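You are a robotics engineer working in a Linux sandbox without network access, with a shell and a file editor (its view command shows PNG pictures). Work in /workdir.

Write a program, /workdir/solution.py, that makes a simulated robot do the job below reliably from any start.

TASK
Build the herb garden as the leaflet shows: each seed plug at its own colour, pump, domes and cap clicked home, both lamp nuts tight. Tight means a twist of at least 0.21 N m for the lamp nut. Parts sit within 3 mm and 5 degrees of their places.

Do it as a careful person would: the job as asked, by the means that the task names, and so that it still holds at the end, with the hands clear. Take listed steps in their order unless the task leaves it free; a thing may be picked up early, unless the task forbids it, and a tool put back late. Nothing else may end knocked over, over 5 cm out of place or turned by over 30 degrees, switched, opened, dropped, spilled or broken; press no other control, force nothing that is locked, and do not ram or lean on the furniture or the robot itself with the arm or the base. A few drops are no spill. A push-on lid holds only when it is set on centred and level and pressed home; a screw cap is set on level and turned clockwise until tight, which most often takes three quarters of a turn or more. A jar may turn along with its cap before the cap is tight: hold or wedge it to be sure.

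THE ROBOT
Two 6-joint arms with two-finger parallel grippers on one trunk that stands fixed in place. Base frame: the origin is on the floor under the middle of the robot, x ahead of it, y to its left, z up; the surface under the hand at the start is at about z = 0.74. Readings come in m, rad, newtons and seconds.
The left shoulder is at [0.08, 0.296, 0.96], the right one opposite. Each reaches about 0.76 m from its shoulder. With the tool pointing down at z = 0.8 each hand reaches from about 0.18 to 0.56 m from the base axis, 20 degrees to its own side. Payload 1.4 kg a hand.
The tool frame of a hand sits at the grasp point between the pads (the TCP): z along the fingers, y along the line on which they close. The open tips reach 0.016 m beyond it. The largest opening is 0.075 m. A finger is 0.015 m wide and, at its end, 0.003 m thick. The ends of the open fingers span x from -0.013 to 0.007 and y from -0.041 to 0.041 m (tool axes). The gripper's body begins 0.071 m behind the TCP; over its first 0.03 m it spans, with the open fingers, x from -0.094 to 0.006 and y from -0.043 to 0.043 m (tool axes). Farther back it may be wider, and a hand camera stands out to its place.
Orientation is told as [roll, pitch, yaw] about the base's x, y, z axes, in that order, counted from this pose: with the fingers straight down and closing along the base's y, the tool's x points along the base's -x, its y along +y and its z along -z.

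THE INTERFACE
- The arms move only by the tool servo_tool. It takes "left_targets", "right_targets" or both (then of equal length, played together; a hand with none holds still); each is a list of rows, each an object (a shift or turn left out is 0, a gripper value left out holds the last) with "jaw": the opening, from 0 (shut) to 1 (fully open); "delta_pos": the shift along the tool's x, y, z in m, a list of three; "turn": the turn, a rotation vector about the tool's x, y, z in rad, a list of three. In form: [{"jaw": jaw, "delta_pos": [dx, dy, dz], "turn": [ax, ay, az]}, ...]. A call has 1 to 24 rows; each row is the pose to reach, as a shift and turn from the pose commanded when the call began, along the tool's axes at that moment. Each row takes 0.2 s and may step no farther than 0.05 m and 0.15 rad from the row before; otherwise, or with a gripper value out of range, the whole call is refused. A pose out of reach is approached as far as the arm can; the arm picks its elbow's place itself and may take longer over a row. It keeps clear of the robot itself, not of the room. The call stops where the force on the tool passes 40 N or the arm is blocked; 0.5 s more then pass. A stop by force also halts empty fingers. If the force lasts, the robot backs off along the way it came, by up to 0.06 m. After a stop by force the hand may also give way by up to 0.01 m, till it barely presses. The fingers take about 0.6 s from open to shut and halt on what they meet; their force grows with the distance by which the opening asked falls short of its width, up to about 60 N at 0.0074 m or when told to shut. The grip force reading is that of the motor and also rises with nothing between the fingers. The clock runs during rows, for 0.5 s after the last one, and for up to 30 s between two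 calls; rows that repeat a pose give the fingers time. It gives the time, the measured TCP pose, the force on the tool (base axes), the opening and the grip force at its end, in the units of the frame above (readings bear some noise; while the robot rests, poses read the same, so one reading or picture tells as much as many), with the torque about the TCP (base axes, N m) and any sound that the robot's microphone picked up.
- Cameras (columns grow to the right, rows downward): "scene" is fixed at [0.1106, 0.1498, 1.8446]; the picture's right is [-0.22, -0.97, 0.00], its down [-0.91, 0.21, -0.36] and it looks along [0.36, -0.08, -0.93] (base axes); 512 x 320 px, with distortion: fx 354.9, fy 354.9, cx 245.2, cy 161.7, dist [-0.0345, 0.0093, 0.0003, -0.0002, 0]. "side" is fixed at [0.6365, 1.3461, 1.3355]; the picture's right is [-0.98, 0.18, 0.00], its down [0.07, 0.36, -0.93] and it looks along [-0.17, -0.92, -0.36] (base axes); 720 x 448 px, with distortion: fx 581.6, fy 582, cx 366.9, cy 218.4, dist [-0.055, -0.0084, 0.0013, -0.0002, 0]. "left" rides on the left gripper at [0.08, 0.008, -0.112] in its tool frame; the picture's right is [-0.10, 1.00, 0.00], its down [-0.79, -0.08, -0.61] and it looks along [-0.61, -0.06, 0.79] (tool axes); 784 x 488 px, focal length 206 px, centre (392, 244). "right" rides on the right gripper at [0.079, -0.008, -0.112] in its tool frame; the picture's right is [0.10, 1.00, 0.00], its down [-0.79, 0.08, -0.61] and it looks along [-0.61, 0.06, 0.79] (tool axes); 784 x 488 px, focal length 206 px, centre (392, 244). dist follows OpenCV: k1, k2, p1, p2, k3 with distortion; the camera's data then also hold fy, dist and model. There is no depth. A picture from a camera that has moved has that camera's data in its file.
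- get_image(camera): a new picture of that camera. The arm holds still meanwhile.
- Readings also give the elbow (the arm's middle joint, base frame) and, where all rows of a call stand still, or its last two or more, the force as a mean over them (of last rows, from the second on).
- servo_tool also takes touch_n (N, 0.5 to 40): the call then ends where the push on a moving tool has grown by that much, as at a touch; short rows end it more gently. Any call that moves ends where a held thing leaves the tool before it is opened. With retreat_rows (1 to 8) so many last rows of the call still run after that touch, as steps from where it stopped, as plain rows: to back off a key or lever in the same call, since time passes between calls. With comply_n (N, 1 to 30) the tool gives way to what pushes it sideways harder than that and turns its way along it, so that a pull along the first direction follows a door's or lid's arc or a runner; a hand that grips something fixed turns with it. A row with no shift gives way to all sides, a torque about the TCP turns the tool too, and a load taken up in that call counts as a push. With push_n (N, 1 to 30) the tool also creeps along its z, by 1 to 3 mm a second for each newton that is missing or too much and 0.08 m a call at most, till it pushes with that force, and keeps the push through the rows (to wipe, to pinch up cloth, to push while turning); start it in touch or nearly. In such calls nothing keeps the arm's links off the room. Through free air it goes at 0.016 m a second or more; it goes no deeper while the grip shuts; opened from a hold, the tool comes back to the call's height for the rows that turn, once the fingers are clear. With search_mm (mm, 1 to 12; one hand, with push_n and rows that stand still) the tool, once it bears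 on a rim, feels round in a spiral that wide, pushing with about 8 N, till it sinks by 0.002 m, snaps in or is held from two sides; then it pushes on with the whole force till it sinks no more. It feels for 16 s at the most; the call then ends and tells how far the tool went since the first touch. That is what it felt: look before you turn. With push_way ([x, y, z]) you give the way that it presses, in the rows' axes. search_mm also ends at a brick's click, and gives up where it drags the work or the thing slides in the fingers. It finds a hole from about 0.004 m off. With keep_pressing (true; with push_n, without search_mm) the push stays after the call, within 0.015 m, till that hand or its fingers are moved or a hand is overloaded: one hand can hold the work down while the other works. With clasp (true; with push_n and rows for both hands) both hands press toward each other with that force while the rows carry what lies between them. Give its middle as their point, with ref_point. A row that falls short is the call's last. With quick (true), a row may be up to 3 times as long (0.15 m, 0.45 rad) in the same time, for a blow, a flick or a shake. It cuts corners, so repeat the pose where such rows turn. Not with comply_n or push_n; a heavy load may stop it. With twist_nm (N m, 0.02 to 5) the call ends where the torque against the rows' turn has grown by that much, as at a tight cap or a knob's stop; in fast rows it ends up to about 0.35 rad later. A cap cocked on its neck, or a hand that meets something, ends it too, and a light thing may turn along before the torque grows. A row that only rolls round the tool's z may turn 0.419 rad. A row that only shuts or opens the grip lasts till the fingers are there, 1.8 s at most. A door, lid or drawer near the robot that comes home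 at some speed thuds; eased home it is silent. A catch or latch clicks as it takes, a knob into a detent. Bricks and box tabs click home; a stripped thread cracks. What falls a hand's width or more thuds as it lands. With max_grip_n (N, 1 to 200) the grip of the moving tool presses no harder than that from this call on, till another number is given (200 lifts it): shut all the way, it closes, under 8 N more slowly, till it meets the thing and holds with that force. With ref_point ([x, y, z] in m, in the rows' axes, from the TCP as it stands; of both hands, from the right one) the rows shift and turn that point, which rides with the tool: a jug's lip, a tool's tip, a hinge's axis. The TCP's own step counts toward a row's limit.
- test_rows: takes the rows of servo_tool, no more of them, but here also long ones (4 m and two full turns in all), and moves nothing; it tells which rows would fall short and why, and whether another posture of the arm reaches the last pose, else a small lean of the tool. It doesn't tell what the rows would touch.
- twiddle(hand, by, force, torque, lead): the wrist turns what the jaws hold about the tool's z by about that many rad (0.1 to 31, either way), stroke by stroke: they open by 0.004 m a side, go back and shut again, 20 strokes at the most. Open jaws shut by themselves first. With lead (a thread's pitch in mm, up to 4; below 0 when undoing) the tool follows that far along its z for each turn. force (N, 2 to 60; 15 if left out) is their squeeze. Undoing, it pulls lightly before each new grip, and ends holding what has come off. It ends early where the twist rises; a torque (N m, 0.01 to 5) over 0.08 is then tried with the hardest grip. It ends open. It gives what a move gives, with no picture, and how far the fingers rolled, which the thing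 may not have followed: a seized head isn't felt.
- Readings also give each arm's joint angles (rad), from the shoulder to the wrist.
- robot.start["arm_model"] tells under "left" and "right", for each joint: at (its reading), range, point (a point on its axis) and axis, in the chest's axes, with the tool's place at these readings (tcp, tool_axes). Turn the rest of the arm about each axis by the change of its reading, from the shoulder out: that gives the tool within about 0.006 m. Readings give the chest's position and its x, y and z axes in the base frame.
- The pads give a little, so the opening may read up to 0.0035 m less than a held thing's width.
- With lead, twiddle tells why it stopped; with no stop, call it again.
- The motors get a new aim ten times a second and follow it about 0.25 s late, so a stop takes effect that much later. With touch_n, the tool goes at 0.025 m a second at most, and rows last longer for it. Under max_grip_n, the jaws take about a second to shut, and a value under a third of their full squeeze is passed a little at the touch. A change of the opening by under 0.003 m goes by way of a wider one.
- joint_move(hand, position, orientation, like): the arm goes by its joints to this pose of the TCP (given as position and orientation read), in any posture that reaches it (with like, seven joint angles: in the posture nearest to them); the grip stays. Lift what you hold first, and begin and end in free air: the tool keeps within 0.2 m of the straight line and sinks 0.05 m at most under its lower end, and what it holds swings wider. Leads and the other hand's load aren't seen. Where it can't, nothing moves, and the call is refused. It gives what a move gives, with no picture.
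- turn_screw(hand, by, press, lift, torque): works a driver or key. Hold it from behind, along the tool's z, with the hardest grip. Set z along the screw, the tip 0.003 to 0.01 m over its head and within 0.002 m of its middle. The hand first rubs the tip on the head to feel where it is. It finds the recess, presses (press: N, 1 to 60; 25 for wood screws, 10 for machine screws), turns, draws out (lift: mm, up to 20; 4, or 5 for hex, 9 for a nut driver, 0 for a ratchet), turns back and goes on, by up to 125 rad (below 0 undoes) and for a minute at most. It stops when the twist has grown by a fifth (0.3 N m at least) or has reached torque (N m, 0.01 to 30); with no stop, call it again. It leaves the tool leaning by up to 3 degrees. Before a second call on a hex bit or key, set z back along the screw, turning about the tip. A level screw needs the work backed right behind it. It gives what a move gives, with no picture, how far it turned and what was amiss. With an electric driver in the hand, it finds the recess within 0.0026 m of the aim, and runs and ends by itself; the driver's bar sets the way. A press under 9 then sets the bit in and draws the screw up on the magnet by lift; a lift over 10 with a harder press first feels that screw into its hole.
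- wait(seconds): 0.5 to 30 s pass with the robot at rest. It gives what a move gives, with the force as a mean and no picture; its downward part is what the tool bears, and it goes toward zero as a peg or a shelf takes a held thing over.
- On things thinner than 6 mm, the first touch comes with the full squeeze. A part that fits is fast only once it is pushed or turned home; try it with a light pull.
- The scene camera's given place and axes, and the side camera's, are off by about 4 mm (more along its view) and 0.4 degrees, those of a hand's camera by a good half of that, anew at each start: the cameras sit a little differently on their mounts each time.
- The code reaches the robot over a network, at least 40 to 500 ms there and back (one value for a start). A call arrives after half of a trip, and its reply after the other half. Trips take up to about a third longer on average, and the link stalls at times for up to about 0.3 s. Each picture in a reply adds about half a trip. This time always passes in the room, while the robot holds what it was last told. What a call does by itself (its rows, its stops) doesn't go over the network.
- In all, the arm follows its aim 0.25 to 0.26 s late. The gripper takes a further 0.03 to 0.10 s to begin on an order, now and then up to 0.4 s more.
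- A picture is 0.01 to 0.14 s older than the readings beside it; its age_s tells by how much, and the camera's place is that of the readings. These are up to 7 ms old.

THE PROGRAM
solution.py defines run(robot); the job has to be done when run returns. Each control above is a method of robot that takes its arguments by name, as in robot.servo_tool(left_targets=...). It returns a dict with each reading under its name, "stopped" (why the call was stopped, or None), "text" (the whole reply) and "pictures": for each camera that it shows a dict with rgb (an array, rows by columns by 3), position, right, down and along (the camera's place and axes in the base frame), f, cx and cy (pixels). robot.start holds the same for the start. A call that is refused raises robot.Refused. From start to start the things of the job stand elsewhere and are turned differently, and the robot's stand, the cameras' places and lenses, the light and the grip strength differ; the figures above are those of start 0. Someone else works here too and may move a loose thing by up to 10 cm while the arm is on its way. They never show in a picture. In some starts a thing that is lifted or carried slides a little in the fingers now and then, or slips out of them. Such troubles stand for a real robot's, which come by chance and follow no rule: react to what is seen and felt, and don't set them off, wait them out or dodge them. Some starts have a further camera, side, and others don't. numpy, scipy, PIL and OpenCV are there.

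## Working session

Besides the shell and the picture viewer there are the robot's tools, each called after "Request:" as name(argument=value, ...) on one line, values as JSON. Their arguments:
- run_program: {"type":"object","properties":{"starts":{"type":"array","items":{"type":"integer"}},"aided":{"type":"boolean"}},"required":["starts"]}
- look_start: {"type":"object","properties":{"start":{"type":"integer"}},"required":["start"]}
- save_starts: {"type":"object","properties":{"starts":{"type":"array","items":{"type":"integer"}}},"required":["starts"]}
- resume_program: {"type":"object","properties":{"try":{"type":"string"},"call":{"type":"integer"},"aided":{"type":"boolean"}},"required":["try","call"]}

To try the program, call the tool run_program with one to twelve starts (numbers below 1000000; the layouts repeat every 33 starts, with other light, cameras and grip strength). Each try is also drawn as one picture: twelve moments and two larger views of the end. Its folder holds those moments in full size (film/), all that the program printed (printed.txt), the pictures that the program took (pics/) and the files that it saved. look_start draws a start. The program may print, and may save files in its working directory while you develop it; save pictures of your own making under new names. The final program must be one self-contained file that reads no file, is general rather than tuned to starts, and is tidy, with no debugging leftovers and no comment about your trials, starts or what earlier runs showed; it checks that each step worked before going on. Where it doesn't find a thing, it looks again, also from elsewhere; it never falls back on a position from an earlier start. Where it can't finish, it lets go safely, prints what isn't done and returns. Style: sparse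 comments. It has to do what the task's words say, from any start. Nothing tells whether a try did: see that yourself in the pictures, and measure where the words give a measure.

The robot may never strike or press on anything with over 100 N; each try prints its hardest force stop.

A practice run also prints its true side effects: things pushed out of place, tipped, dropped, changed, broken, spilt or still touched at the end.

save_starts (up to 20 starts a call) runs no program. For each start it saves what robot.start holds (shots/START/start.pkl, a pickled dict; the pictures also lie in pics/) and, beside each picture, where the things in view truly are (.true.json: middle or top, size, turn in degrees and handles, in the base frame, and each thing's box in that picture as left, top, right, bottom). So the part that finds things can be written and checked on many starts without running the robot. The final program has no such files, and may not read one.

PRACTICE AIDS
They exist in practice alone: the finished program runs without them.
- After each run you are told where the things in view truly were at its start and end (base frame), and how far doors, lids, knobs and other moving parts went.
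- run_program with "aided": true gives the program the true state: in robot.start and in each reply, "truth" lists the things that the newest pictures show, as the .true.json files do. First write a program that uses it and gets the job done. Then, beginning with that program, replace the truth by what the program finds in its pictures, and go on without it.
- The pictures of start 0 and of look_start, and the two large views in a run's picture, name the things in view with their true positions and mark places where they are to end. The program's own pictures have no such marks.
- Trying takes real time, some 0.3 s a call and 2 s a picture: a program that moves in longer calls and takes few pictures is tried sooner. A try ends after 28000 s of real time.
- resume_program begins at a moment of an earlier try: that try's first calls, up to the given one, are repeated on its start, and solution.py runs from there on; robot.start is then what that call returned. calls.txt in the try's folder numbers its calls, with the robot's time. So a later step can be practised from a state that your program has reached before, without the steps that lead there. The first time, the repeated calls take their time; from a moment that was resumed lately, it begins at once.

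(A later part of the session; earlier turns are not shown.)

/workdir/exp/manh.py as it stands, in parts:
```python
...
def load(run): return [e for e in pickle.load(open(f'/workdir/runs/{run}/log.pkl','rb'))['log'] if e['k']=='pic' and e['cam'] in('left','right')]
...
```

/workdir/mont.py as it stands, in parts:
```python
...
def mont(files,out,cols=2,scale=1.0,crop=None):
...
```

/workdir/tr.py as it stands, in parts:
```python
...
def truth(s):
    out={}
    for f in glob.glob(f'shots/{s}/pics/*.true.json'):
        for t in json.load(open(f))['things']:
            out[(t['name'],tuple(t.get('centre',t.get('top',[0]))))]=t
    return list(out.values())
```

View /workdir/v/a.png

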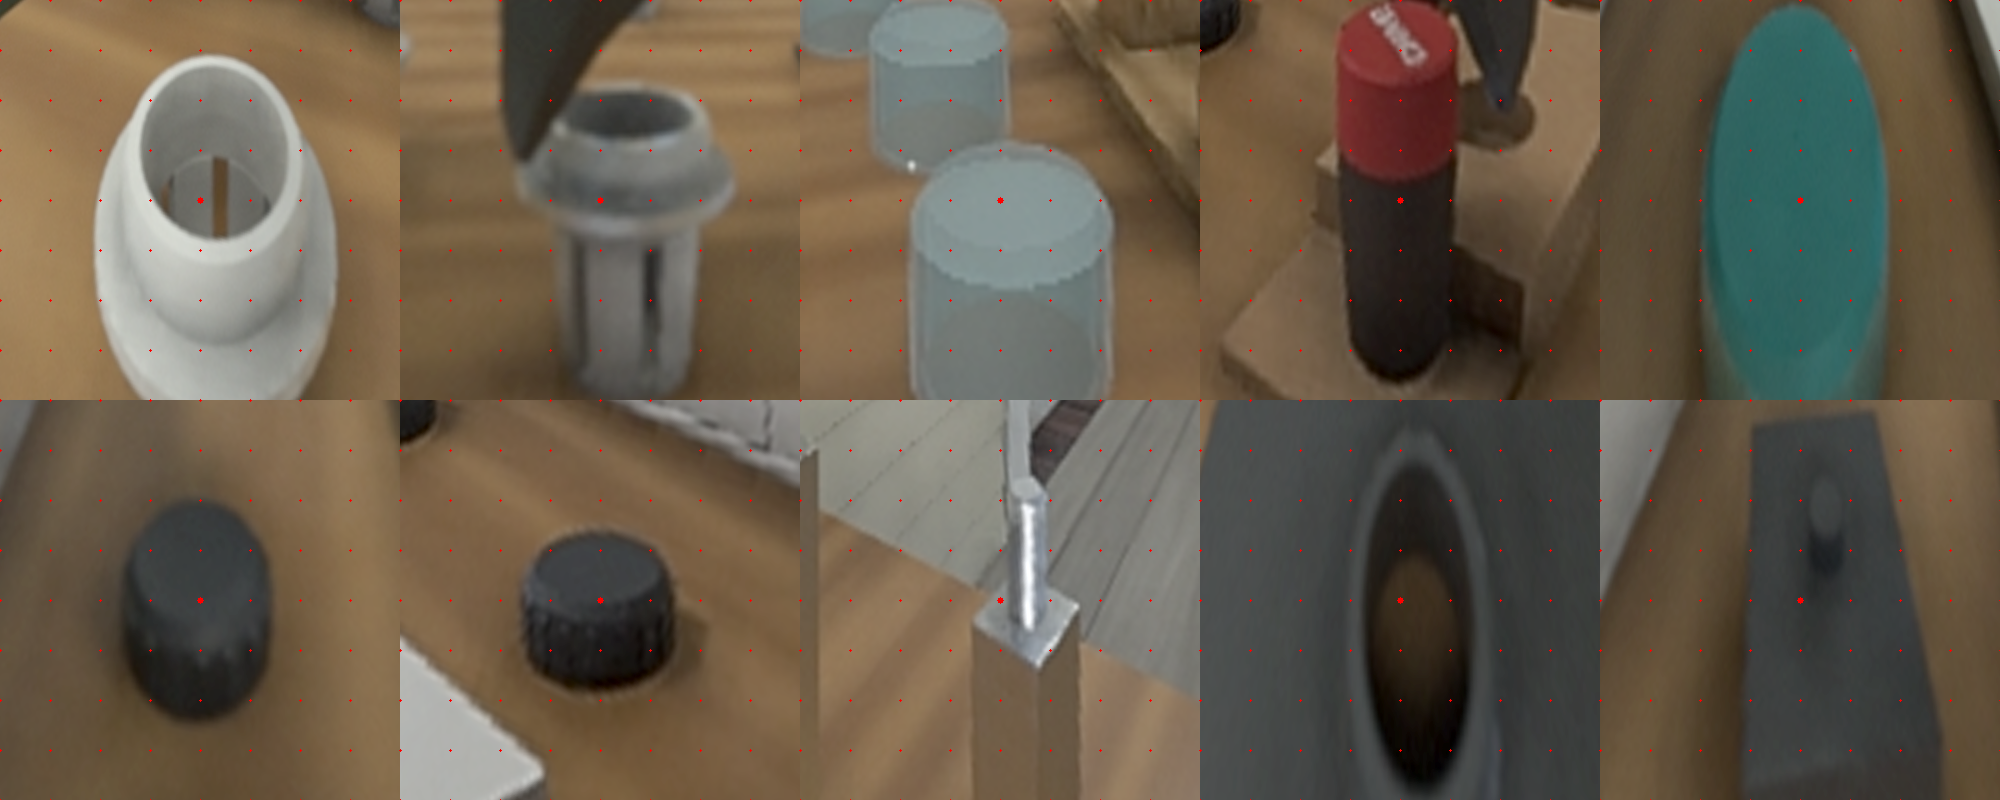

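View /workdir/v/b.png

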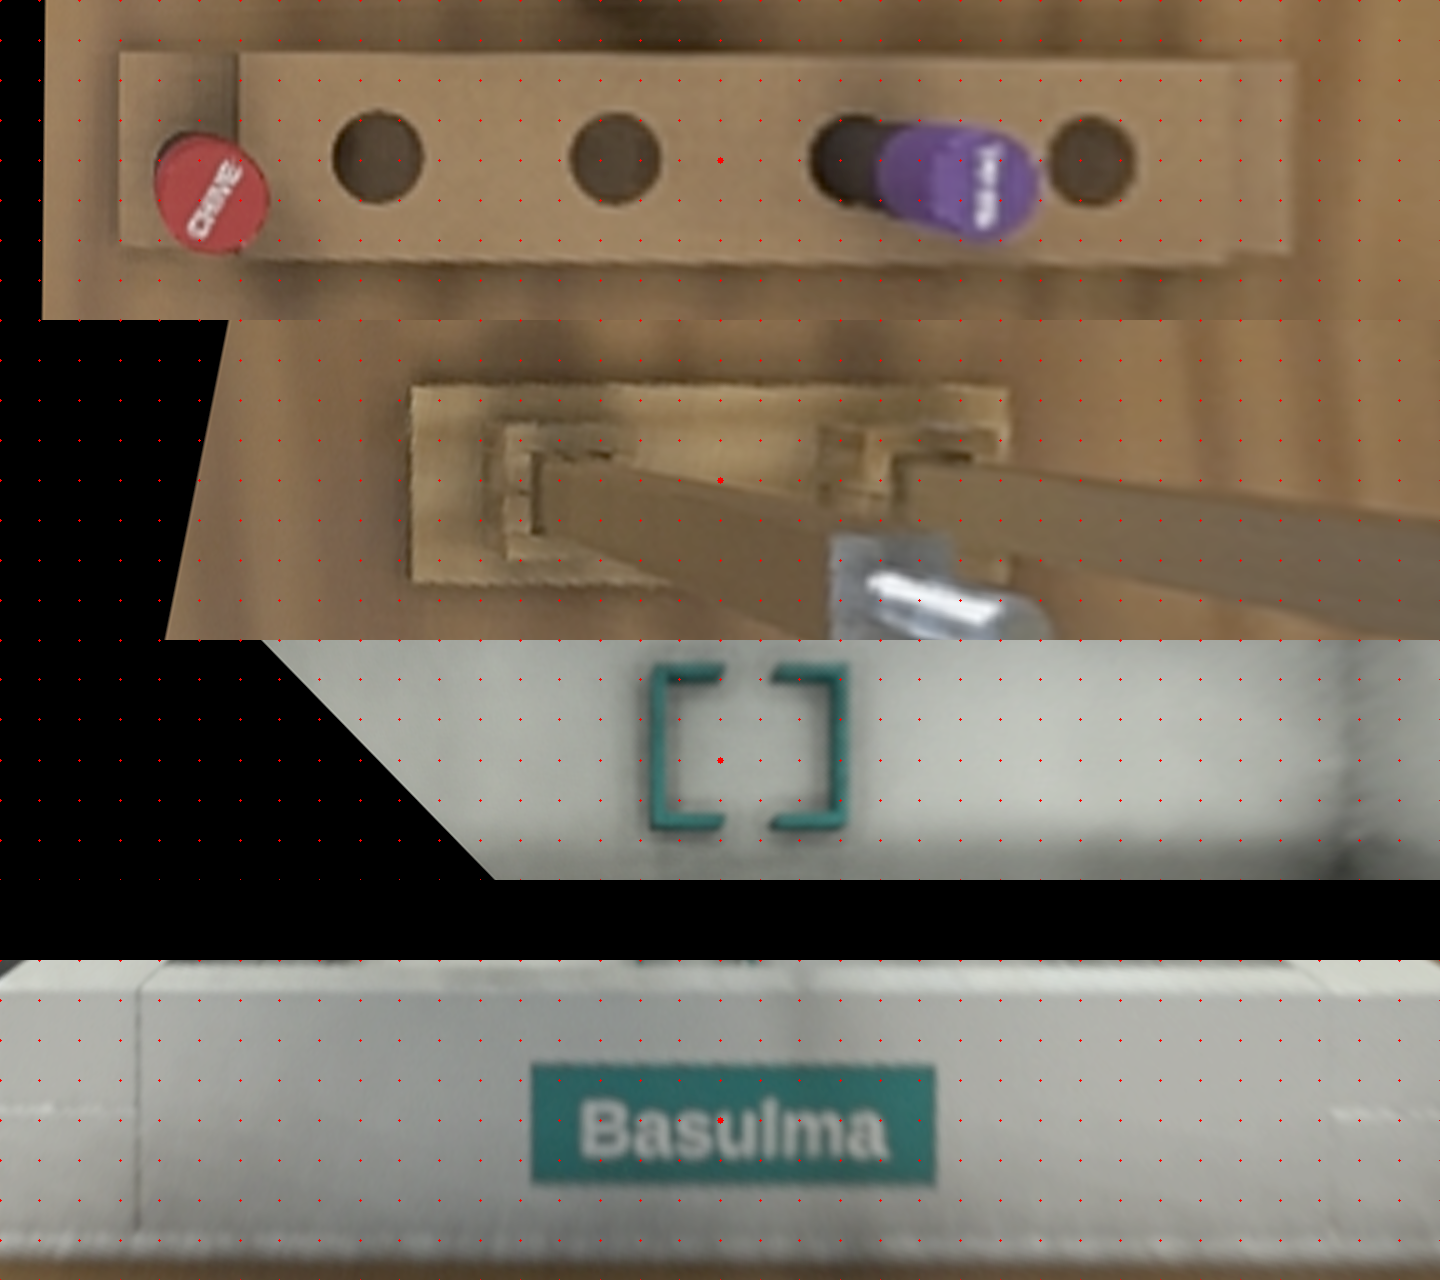

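```bash
cd /workdir && ls . exp runs && cat exp/base1.py && cat geo.py tr.py mont.py
```

```text
.:
exp
geo.py
mont.py
pics
runs
shots
solution.py
start0
tr.py
v

exp:
base0.py
base1.py
fitk.py
fitk2.py
manh.py
ortho.py
sfm.py

runs:
003_start4
004_start0
005_start0
005_start10
005_start4
006_start0
006_start10
006_start4
008_start10
009_start10
010_start17
011_start17
import time, pickle, os
import numpy as np, cv2
from scipy.spatial.transform import Rotation as Rot
np.set_printoptions(precision=4,suppress=True,linewidth=170)
DOWN = np.diag([-1.0, 1.0, -1.0])
def rv(v): return cv2.Rodrigues(np.asarray(v,float))[0]
def logr(R): return Rot.from_matrix(R).as_rotvec()
def rx(a): c,s=np.cos(a),np.sin(a);return np.array([[1,0,0],[0,c,-s],[0,s,c]])
def ry(a): c,s=np.cos(a),np.sin(a);return np.array([[c,0,s],[0,1,0],[-s,0,c]])
def rz(a): c,s=np.cos(a),np.sin(a);return np.array([[c,-s,0],[s,c,0],[0,0,1]])
def ori(r,p,y): return rz(y)@ry(p)@rx(r)@DOWN
def tool(yaw,lean): return rz(np.radians(yaw))@ry(-np.radians(lean))@DOWN
LO=np.array([-2.5,-1.5,0.34,-1.5,-1.5,-2.02]);HI=np.array([2.5,2.0,3.0,1.5,1.5,2.02])
def base(side): return np.array([0.06,0.3 if side=='left' else -0.3,0.96])
def fk(side,u):
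    A=rz(u[0]);P=A@ry(u[1]+u[2]+u[3]-np.pi);R=P@rx(u[4])@rz(u[5])@DOWN
    p=base(side)+A@([0.02,0,0]+ry(u[1])@[0,0,0.264]+ry(u[1]+u[2]-np.pi/2)@[0.245,0,0.06])+P@[0,0,-0.074]+R@[0.044,0,0.1663]
    return p,R
def ik(side,p,R):
    w=p-R@[0.044,0,0.1663]-base(side);a=np.arctan2(w[1],w[0]);M=rz(-a)@R@DOWN
    rho=-np.arcsin(M[1,2]);s=np.arctan2(M[0,2],M[2,2]);phi=np.arctan2(M[1,0],M[1,1])
    x=np.hypot(w[0],w[1])-0.02+0.074*np.sin(s);z=w[2]+0.074*np.cos(s)
    l1,l2=0.264,np.hypot(0.245,0.06);c=(x*x+z*z-l1*l1-l2*l2)/(2*l1*l2)
    if abs(c)>1: return None
    e=np.arccos(c);q2=np.arctan2(x,z)-np.arctan2(l2*np.sin(e),l1+l2*c);q4=e+np.arctan2(0.06,0.245)
    u=np.array([a,q2,q4,s+np.pi-q2-q4,rho,phi])
    return u if (u>LO).all() and (u<HI).all() else None
def joints(side,q):
    s=-1 if side=='left' else 1
    return np.array([s*q[0],q[1],q[3],q[4],-s*(q[5]-np.pi/2),-s*q[6]])
LOG=[]
class Arm:
    def __init__(s,robot,side):
        s.robot=robot;s.side=side;s.take(robot.start);s.cp=s.p.copy();s.cR=s.R.copy();s.cu=s.u.copy()
    def take(s,r):
        s.r=r;s.p=np.array(r[s.side+'_position']);s.R=ori(*r[s.side+'_orientation']);s.u=joints(s.side,r[s.side+'_joint angles'])
        s.f=np.array(r[s.side+'_contact_force']);s.m=np.array(r[s.side+'_wrist_torque']);s.w=r[s.side+'_width']
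    def play(s,us,jaw=None,**kw):
        while us:
            part,us=us[:24],us[24:]
            way=[fk(s.side,u) for u in part]
            rows=[dict(delta_pos=(s.cR.T@(a-s.cp)).tolist(),turn=logr(s.cR.T@b).tolist(),**({} if jaw is None else {'jaw':jaw})) for a,b in way]
            t=time.time();r=s.robot.servo_tool(**{s.side+'_targets':rows},**kw);s.take(r)
            s.cp,s.cR=way[-1];s.cu=part[-1]
            LOG.append(dict(k='move',side=s.side,cu=s.cu,u=s.u,p=s.p,R=s.R,f=s.f,m=s.m,t=r['time_s'],w=s.w,text=r['text'],n=len(rows),real=time.time()-t))
            if r['stopped']: print('STOP',r['stopped']);s.cp,s.cR,s.cu=s.p.copy(),s.R.copy(),s.u.copy();break
        return r
    def goj(s,u,hold=0,v=0.04,w=0.12,**kw):
        u0=s.cu;n=1
        while True:
            us=[u0+(u-u0)*k/n for k in range(n+1)];W=[fk(s.side,a) for a in us]
            if all(np.linalg.norm(a[0]-b[0])<v and np.linalg.norm(logr(a[1].T@b[1]))<w for a,b in zip(W,W[1:])): break
            n+=1
        return s.play(us[1:]+[u]*hold,**kw)
    def go(s,p,R=None,hold=0,v=0.04,w=0.12,**kw):
        p=np.array(p,float);R=s.cR if R is None else R
        p0,R0=s.cp.copy(),s.cR.copy();a=logr(R0.T@R)
        n=max(1,int(np.ceil(max(np.linalg.norm(p-p0)/v,np.linalg.norm(a)/w))))
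        us=[ik(s.side,p0+(p-p0)*k/n,R0@rv(a*k/n)) for k in range(1,n+1)]
        if us[-1] is None: print('unreachable',p);return None
        if any(u is None for u in us): return s.goj(us[-1],hold,**kw)
        return s.play(us+us[-1:]*hold,**kw)
    def look(s,cam=None):
        r=s.robot.get_image(camera=cam or s.side);c=r['pictures'][cam or s.side]
        LOG.append(dict(k='pic',side=s.side,cam=cam or s.side,pic=c,u=s.u,cu=s.cu,p=s.p,R=s.R,w=s.w,truth=r.get('truth')));return r
def run(robot):
    try: main(robot,Arm(robot,'left'),Arm(robot,'right'))
    finally: pickle.dump(dict(start=dict(robot.start),log=LOG),open('log.pkl','wb'))
import numpy as np, cv2, json
def cam(j):
    if isinstance(j,str): j=json.load(open(j))
    R=np.array([j['right'],j['down'],j['along']]).T
    K=np.array([[j['f'],0,j['cx']],[0,j.get('fy',j['f']),j['cy']],[0,0,1.]])
    return dict(p=np.array(j['position']),R=R,K=K,d=np.array(j.get('dist',[0]*5),float))
def ray(c,uv):
    n=cv2.undistortPoints(np.array(uv,float).reshape(-1,1,2),c['K'],c['d']).reshape(-1,2)
    r=np.c_[n,np.ones(len(n))]@c['R'].T
    return r/np.linalg.norm(r,axis=1)[:,None]
def onz(c,uv,z):
    r=ray(c,uv);return c['p']+r*((z-c['p'][2])/r[:,2])[:,None]
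def tri(obs):
    A=np.zeros((3,3));b=np.zeros(3)
    for c,uv in obs:
        r=ray(c,uv)[0];M=np.eye(3)-np.outer(r,r);A+=M;b+=M@c['p']
    return np.linalg.solve(A,b)
import json,glob,pickle,numpy as np
def truth(s):
    out={}
    for f in glob.glob(f'shots/{s}/pics/*.true.json'):
        for t in json.load(open(f))['things']:
            out[(t['name'],tuple(t.get('centre',t.get('top',[0]))))]=t
    return list(out.values())
import sys,cv2,numpy as np
def mont(files,out,cols=2,scale=1.0,crop=None):
    ims=[]
    for f in files:
        im=cv2.imread(f) if isinstance(f,str) else f
        if crop: im=im[crop[1]:crop[3],crop[0]:crop[2]]
        im=cv2.resize(im,None,fx=scale,fy=scale,interpolation=cv2.INTER_CUBIC if scale>1 else cv2.INTER_AREA)
        ims.append(im)
    h=max(i.shape[0] for i in ims);w=max(i.shape[1] for i in ims)
    rows=(len(ims)+cols-1)//cols
    M=np.zeros((rows*h,cols*w,3),np.uint8)
    for k,i in enumerate(ims):
        M[k//cols*h:k//cols*h+i.shape[0],k%cols*w:k%cols*w+i.shape[1]]=i
    cv2.imwrite(out,M)
```

```bash
cd /workdir && cat exp/sfm.py exp/fitk2.py exp/ortho.py
```

```text
from manh import *
from scipy.optimize import least_squares
import scipy.sparse as sp, scipy.sparse.linalg as spl, itertools
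def best_manh(n,sig,R0,rng=0.12):
    g=np.arange(-rng,rng+1e-9,0.012);G=np.array(list(itertools.product(g,g,g)));G=G[np.linalg.norm(G,axis=1)<rng*1.1]
    Rs=Rot.from_rotvec(G).as_matrix()@R0
    r=np.abs(np.einsum('gij,nj->gni',Rs,n)).min(2);sc=(np.exp(-(r/np.hypot(0.01,sig))**2/2)/sig).sum(1)
    R=Rs[sc.argmax()]
    for t in [0.01,0.007,0.004,0.002,0,0,0]:
        N=n@R.T;k=np.abs(N).argmin(1);r=N[np.arange(len(N)),k];J=np.cross(N,np.eye(3)[k])
        s=np.hypot(t,2*sig);w=1/sig**2/(1+(r/s)**2)**3
        H=J.T@(J*w[:,None]);d=-np.linalg.solve(H+np.eye(3)*10,J.T@(w*r));R=rv(d)@R
    return R,H
FACES=[np.array([[0,-1,0],[-1,0,0],[0,0,-1.]]).T]+[rz(a)@np.array([[0,-1,0],[0,0,-1],[1,0,0.]]).T for a in (0,np.pi/2,-np.pi/2)]+[ry(0.68)@np.array([[0,-1,0],[0,0,-1],[1,0,0.]]).T]
sift=cv2.SIFT_create(800,contrastThreshold=0.015,enable_precise_upscale=True)
def feats(e):
    c=e['pic'];K=np.array([[c['f'],0,391.5],[0,c['f'],243.5],[0,0,1]]);Kv=np.array([[330,0,450],[0,330,450],[0,0,1.]])
    g=cv2.cvtColor(c['rgb'],cv2.COLOR_RGB2GRAY);out=[]
    for F in FACES:
        H=Kv@F.T@e['Rc']@np.linalg.inv(K)
        yy,xx=np.mgrid[:488,:784];m=((1-gmask(e['side']))*((H[2,0]*xx+H[2,1]*yy+H[2,2])>0)).astype(np.uint8)
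        w=cv2.warpPerspective(g,H,(900,900));mw=cv2.erode(cv2.warpPerspective(m,H,(900,900)),np.ones((9,9),np.uint8))
        kp=sift.detect(w,mw);kp=list({k.pt:k for k in kp if k.size<12}.values())
        for k in kp:k.angle=0
        if len(kp)<3: out.append(None);continue
        kp,d=sift.compute(w,kp);P=np.array([k.pt for k in kp]);r=np.c_[P,np.ones(len(P))]@np.linalg.inv(Kv).T@F.T
        out.append((r/np.linalg.norm(r,axis=1)[:,None],np.sqrt(d/d.sum(1)[:,None])))
    return out
def sfm(run):
    E=sum([load(r) for r in run.split('+')],[]);run=run.split('+')[0]
    for e in E:
        e['Rc'],e['H']=best_manh(*segs(e),camR(e['pic']));e['F']=feats(e);e['c']=e['pic']['position'].copy()
    par={}
    def find(a):
        while par.setdefault(a,a)!=a: a=par[a]
        return a
    rng=np.random.default_rng(0)
    for i,j in itertools.combinations(range(len(E)),2):
        A=[];B=[];I=[]
        for f in range(len(FACES)):
            a,b=E[i]['F'][f],E[j]['F'][f]
            if a is None or b is None: continue
            D=2-2*a[1]@b[1].T;k=D.argmin(1);s=np.partition(D,1,axis=1);ok=(s[:,0]<0.55*s[:,1])&(D.argmin(0)[k]==np.arange(len(k)))&(s[:,0]<0.12)
            for m in np.where(ok)[0]: A.append(a[0][m]);B.append(b[0][k[m]]);I.append(((i,f,m),(j,f,k[m])))
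        if len(A)<12: continue
        A=np.array(A);B=np.array(B);t=E[j]['c']-E[i]['c']+rng.normal(0,0.012,(500,3))
        n=np.cross(t[:,None],A[None]);r=np.abs((n*B).sum(2))/np.linalg.norm(n,axis=2);b=(r<0.005).sum(1).argmax()
        if (r[b]<0.005).sum()<10: continue
        for m in np.where(r[b]<0.006)[0]: par[find(I[m][0])]=find(I[m][1])
    T={}
    for a in list(par): T.setdefault(find(a),[]).append(a)
    T=[t for t in T.values() if len(t)>=3 and len({a[0] for a in t})==len(t)]
    X=[];ci=[];pi=[];ob=[]
    for t in T:
        r=np.array([E[i]['F'][f][0][m] for i,f,m in t]);c=np.array([E[i]['c'] for i,f,m in t]);M=np.eye(3)-r[:,:,None]*r[:,None]
        if np.linalg.eigvalsh(M.sum(0))[0]<0.003: continue
        x=np.linalg.solve(M.sum(0),(M@c[:,:,None]).sum(0)[:,0]);d=x-c;cs=(d*r).sum(1)/np.linalg.norm(d,axis=1)
        if cs.min()<0.99: continue
        for (i,f,m),a in zip(t,r): ci.append(i);pi.append(len(X));ob.append(E[i]['Rc'].T@a)
        X.append(x)
    X=np.array(X);ci=np.array(ci);pi=np.array(pi);ob=np.array(ob);C=np.array([e['c'] for e in E]);C0=C.copy();R=np.array([e['Rc'] for e in E]);R0=R.copy();n=len(E)
    for s in [0.05,0.03,0.02,0.01,0.01,0.005,0.005,0.003,0.003]+[0.0015]*10:
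        d=X[pi]-C[ci];L=np.linalg.norm(d,axis=1);d/=L[:,None];o=np.einsum('nij,nj->ni',R[ci],ob);r=d-o
        w=1/np.sqrt(1+(r*r).sum(1)/s**2)/0.001
        Jx=(np.eye(3)-d[:,:,None]*d[:,None])/L[:,None,None];Jr=-np.cross(np.eye(3)[None],o[:,None]).transpose(0,2,1)
        V=np.concatenate([-Jx,Jr,Jx],2)*w[:,None,None];col=np.c_[ci[:,None]*6+np.arange(6),6*n+pi[:,None]*3+np.arange(3)]
        J=sp.csr_matrix((V.ravel(),(np.repeat(np.arange(3*len(r)),9),np.repeat(col[:,None],3,1).ravel())),shape=(3*len(r),6*n+3*len(X)))
        Pm=sp.block_diag([b for e,a,a0 in zip(E,R,R0) for b in (np.eye(3)/0.05**2,e['H']*0.1/(1+(np.linalg.norm(logr(a@a0.T))/(2*s))**2)**2+np.eye(3)*1)]+[sp.eye(3*len(X))*0.01])
        x0=np.r_[np.c_[C-C0,[logr(a@b.T) for a,b in zip(R,R0)]].ravel(),np.zeros(3*len(X))]
        dx=-spl.spsolve((J.T@J+Pm).tocsc(),J.T@(r*w[:,None]).ravel()+Pm@x0,permc_spec='MMD_AT_PLUS_A');dc=dx[:6*n].reshape(n,6)
        C+=dc[:,:3];R=Rot.from_rotvec(dc[:,3:]).as_matrix()@R;X+=dx[6*n:].reshape(-1,3)
    rr=np.linalg.norm(r,axis=1);print(len(X),'pts',len(r),'obs med',np.median(rr))
    out=[]
    for i,e in enumerate(E):
        out.append(dict(side=e['side'],u=e['u'],cu=e['cu'],p=e['p'],R=e['R'],w=e['w'],c0=C0[i],R0=camR(e['pic']),c=C[i],Rc=R[i],Rm=R0[i],n=int(((ci==i)&(rr<0.003)).sum()),rgb=e['pic']['rgb']))
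    pickle.dump((out,X),open(f'/workdir/runs/{run}/sfm.pkl','wb'));return out
if __name__=='__main__':
    for run in sys.argv[1:]:
        out=sfm(run);print([o['n'] for o in out]);print(np.array([np.degrees(np.linalg.norm(logr(o['Rc']@o['Rm'].T))) for o in out]).round(2))
from fitk import *
for run in sys.argv[2:]:
    O,X=pickle.load(open(f'/workdir/runs/{run}/sfm.pkl','rb'))
    O=[o for o in O if o['n']>100]
    for o in O:o['g']=grav(o['side'],o['u']);o['d']=np.clip((o['cu']-o['u'])/[0.002,0.01,0.01,0.012,0.012,0.012],-1,1)
    N=36
    def res(x,full=False):
        r=[]
        for o in O:
            y=x[1:1+N] if o['side']=='left' else x[1+N:]
            g=o['g'];d=o['d'].copy();d[4]=np.clip(d[4]-g[4]/0.06,-1,1)
            p,R=fk(o['side'],o['u']+y[:6]+y[6:12]*g*0.1-y[18:24]*d+y[30:]*(o['u']-[0,0.4,1.4,1,0,0]));cp=o['R'].T@(o['c0']-o['p']);cR=o['R'].T@o['R0']
            c=p+R@(cp+y[12:15]);Rc=R@rv(y[15:18])@cR;b=base(o['side']);Q=rv(y[27:30])
            c=Q@(c-b)+b+y[24:27];Rc=Q@Rc
            ct=(o['c']-[0.4,0,1])*(1+x[0])+[0.4,0,1]
            r.append(np.r_[(ct-c)/0.0005,logr(o['Rc']@Rc.T)/0.001])
        if full: return np.array(r)
        s=np.r_[[0.05]*6,[0.1]*6,[0.002]*3,[0.004]*3,[0.01]*6,[0.05]*6,[0.01]*6]
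        return np.r_[np.ravel(r),x[1:1+N]/s,x[1+N:]/s]
    x=np.zeros(1+2*N)
    for it in range(4):
        r=res(x);J=np.array([(res(x+e*1e-6)-r)/1e-6 for e in np.eye(len(x))]).T;w=np.ones(len(r))
        for k in range(10):
            d=-np.linalg.lstsq(J*w[:,None],r*w,rcond=None)[0];e=(r+J@d)[:6*len(O)].reshape(-1,6);w[:6*len(O)]=np.repeat(1/np.sqrt(1+(e**2).mean(1)/4),6)
        x+=d
    r=res(x,True);r=r[(r**2).mean(1)<10];print(len(r),len(O))
    print(run,'scale',x[0]);
    for y in (x[1:1+N],x[1+N:]): print(' off',np.degrees(y[:6]).round(2),'k',(y[6:12]*100).round(1),'bl',np.degrees(y[18:24]).round(2),'\n    cam',(y[12:18]*1e3).round(1),'base',(y[24:30]*1e3).round(1),'gain',(y[30:]*1e3).round(1))
    print(' rms mm',r[:,:3].std(0)*0.5,'deg',np.degrees(r[:,3:].std(0)*0.001))
    T=X[(abs(X[:,2]-0.74)<0.02)&(abs(X[:,1])<0.6)&(X[:,0]>0.27)&(X[:,0]<0.9)];A=np.c_[T[:,:2]-[0.5,0],np.ones(len(T))]
    print(' table',least_squares(lambda a:A@a-T[:,2],[0,0,0.74],loss='cauchy',f_scale=0.0005).x,len(T))
from manh import *
sys.path.insert(0,'..')
from mont import mont
O,X=pickle.load(open('../runs/008_start10/sfm.pkl','rb'))
def proj(o,P):
    v=(P-o['c'])@o['Rc'];return v[...,:2]/v[...,2:]*206.5+[391.5,243.5]
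def ortho(i,c,ex,ey,w,h,s=0.0002,grid=0.01):
    o=O[i];a,b=np.meshgrid(np.arange(-w/2,w/2,s),np.arange(-h/2,h/2,s));P=np.array(c)+a[...,None]*ex+b[...,None]*ey
    im=cv2.remap(o['rgb'][...,::-1],proj(o,P).astype(np.float32),None,cv2.INTER_CUBIC);im=(255*(im/255.)**0.75).astype(np.uint8)
    for x in np.arange(-30,31)*grid:
        for y in np.arange(-30,31)*grid: cv2.circle(im,(int((x+w/2)/s),int((y+h/2)/s)),3 if x==y==0 else 1,(0,0,255),-1)
    return im
def elev(i,c,w=0.08,h=0.08):
    d=np.array(c)-O[i]['c'];d[2]=0;d/=np.linalg.norm(d);return ortho(i,c,np.cross(d,[0,0,1]),np.array([0,0,-1.]),w,h)
def top(i,c,yaw,w=0.08,h=0.08,s=0.0002):
    R=rz(np.radians(yaw));return ortho(i,c,R[:,0],-R[:,1],w,h,s)
if __name__=='__main__':
    mont([top(16,(0.547,0.045,0.81),-86,0.4,0.15,0.00025),top(5,(0.52,0.337,0.744),-8,0.4,0.14,0.00025),top(19,(0.358,0.02,0.756),-90,0.4,0.07,0.00025)],'../v/a.png',1)
```

View /workdir/start0/pics/000_scene.png

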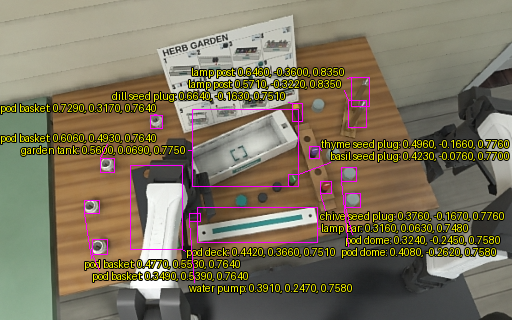

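```bash
cd /workdir/exp && cat manh.py && python -c "
import pickle,sys,cv2
sys.path.insert(0,'..')
from mont import mont
O,X=pickle.load(open('../runs/008_start10/sfm.pkl','rb'))
ims=[]
for i in range(38):
    im=cv2.rotate(O[i]['rgb'][...,::-1],cv2.ROTATE_180).copy();cv2.putText(im,str(i),(10,60),0,2,(0,0,255),4);ims.append(im)
mont(ims,'../v/a.png',6,0.4)
" ; cd ..; python -c "
from tr import *
for t in truth(10): print({k:v for k,v in t.items() if k!='box'})"
```

```text
import sys;sys.path.insert(0,'/workdir/exp')
from base1 import *
def gmask(side):
    m=np.zeros((488,784),np.uint8)
    P=np.array([(343,196),(350,310),(432,310),(434,198),(452,198),(555,305),(530,368),(485,415),(490,488),(322,488),(325,412),(282,378),(245,312),(330,196)])
    if side=='right': P[:,0]=784-P[:,0]
    cv2.fillPoly(m,[P],1);return cv2.dilate(m,np.ones((13,13),np.uint8))
lsd=cv2.createLineSegmentDetector(0)
def segs(e):
    c=e['pic'];g=cv2.cvtColor(c['rgb'],cv2.COLOR_RGB2GRAY);S=lsd.detect(g)[0][:,0];m=gmask(e['side'])
    ln=np.hypot(S[:,2]-S[:,0],S[:,3]-S[:,1]);mid=(S[:,:2]+S[:,2:])/2
    k=(ln>15)&(m[np.clip(mid[:,1].astype(int),0,487),np.clip(mid[:,0].astype(int),0,783)]==0);S=S[k]+0.5;ln=ln[k]
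    a=np.c_[(S[:,:2]-[392,244])/c['f'],np.ones(len(S))];b=np.c_[(S[:,2:]-[392,244])/c['f'],np.ones(len(S))]
    a/=np.linalg.norm(a,axis=1)[:,None];b/=np.linalg.norm(b,axis=1)[:,None]
    n=np.cross(a,b);s=np.linalg.norm(n,axis=1);return n/s[:,None],np.hypot(0.3/ln,0.001)
def manh(n,sig,R0):
    R=R0.copy()
    for t in [0.08,0.06,0.04,0.03,0.02,0.015,0.01,0.007,0.004,0.002,0,0,0]:
        N=n@R.T;k=np.abs(N).argmin(1);r=N[np.arange(len(N)),k];J=np.cross(N,np.eye(3)[k])
        s=np.hypot(t,2*sig);w=1/sig**(2 if t<0.01 else 1)/(1+(r/s)**2)**3
        H=J.T@(J*w[:,None]);d=-np.linalg.solve(H+np.eye(3)*10,J.T@(w*r));R=rv(d)@R
    return R,H
def load(run): return [e for e in pickle.load(open(f'/workdir/runs/{run}/log.pkl','rb'))['log'] if e['k']=='pic' and e['cam'] in('left','right')]
def camR(c): return np.array([c['right'],c['down'],c['along']]).T
if __name__=='__main__':
    for e in load(sys.argv[1]):
        R0=camR(e['pic']);R,H=manh(*segs(e),R0)
        print(e['side'][0],e['u'].round(2),np.degrees(logr(R@R0.T)).round(2),np.degrees(np.sqrt(np.diag(np.linalg.inv(H)))).round(2))
{'name': 'garden tank', 'centre': [0.547, 0.045, 0.775], 'size': [0.368, 0.12, 0.07], 'yaw': -86.0, 'tilt': 0, 'foot_top_z': [0.74, 0.81]}
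{'name': 'pod deck', 'centre': [0.52, 0.337, 0.751], 'size': [0.292, 0.106, 0.023], 'yaw': -8.0, 'tilt': 0, 'foot_top_z': [0.74, 0.763]}
{'name': 'pod basket', 'centre': [0.578, 0.532, 0.764], 'size': [0.042, 0.04, 0.049], 'yaw': -51.0, 'tilt': 0, 'foot_top_z': [0.74, 0.789]}
{'name': 'basil seed plug', 'centre': [0.478, -0.178, 0.77], 'size': [0.024, 0.024, 0.06], 'yaw': 129.0, 'tilt': 0, 'foot_top_z': [0.74, 0.8]}
{'name': 'pod basket', 'centre': [0.38, 0.51, 0.764], 'size': [0.042, 0.04, 0.049], 'yaw': -70.0, 'tilt': 0, 'foot_top_z': [0.74, 0.789]}
{'name': 'thyme seed plug', 'centre': [0.545, -0.231, 0.776], 'size': [0.024, 0.024, 0.06], 'yaw': -88.0, 'tilt': 0, 'foot_top_z': [0.746, 0.806]}
{'name': 'pod basket', 'centre': [0.498, 0.464, 0.764], 'size': [0.042, 0.04, 0.049], 'yaw': 171.0, 'tilt': 0, 'foot_top_z': [0.74, 0.789]}
{'name': 'dill seed plug', 'centre': [0.674, -0.088, 0.77], 'size': [0.024, 0.024, 0.06], 'yaw': 8.0, 'tilt': 0, 'foot_top_z': [0.74, 0.8]}
{'name': 'pod basket', 'centre': [0.734, 0.425, 0.764], 'size': [0.042, 0.04, 0.049], 'yaw': -160.0, 'tilt': 0, 'foot_top_z': [0.74, 0.789]}
{'name': 'chive seed plug', 'centre': [0.379, -0.24, 0.776], 'size': [0.024, 0.024, 0.06], 'yaw': 63.0, 'tilt': 0, 'foot_top_z': [0.746, 0.806]}
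{'name': 'lamp bar', 'centre': [0.358, 0.02, 0.748], 'size': [0.368, 0.048, 0.016], 'yaw': 90.0, 'tilt': 0, 'foot_top_z': [0.74, 0.756]}
{'name': 'lamp post', 'centre': [0.431, -0.413, 0.835], 'size': [0.016, 0.016, 0.175], 'yaw': -97.0, 'tilt': 0, 'foot_top_z': [0.748, 0.923]}
{'name': 'lamp post', 'centre': [0.514, -0.424, 0.835], 'size': [0.016, 0.016, 0.175], 'yaw': -97.0, 'tilt': 0, 'foot_top_z': [0.748, 0.923]}
{'name': 'water pump', 'centre': [0.429, 0.163, 0.758], 'size': [0.04, 0.032, 0.036], 'yaw': -67.0, 'tilt': 0, 'foot_top_z': [0.74, 0.776]}
{'name': 'pod dome', 'centre': [0.405, -0.331, 0.758], 'size': [0.04, 0.04, 0.037], 'yaw': -105.0, 'tilt': 0, 'foot_top_z': [0.74, 0.777]}
{'name': 'pod dome', 'centre': [0.489, -0.34, 0.758], 'size': [0.04, 0.04, 0.037], 'yaw': 84.0, 'tilt': 0, 'foot_top_z': [0.74, 0.777]}
```

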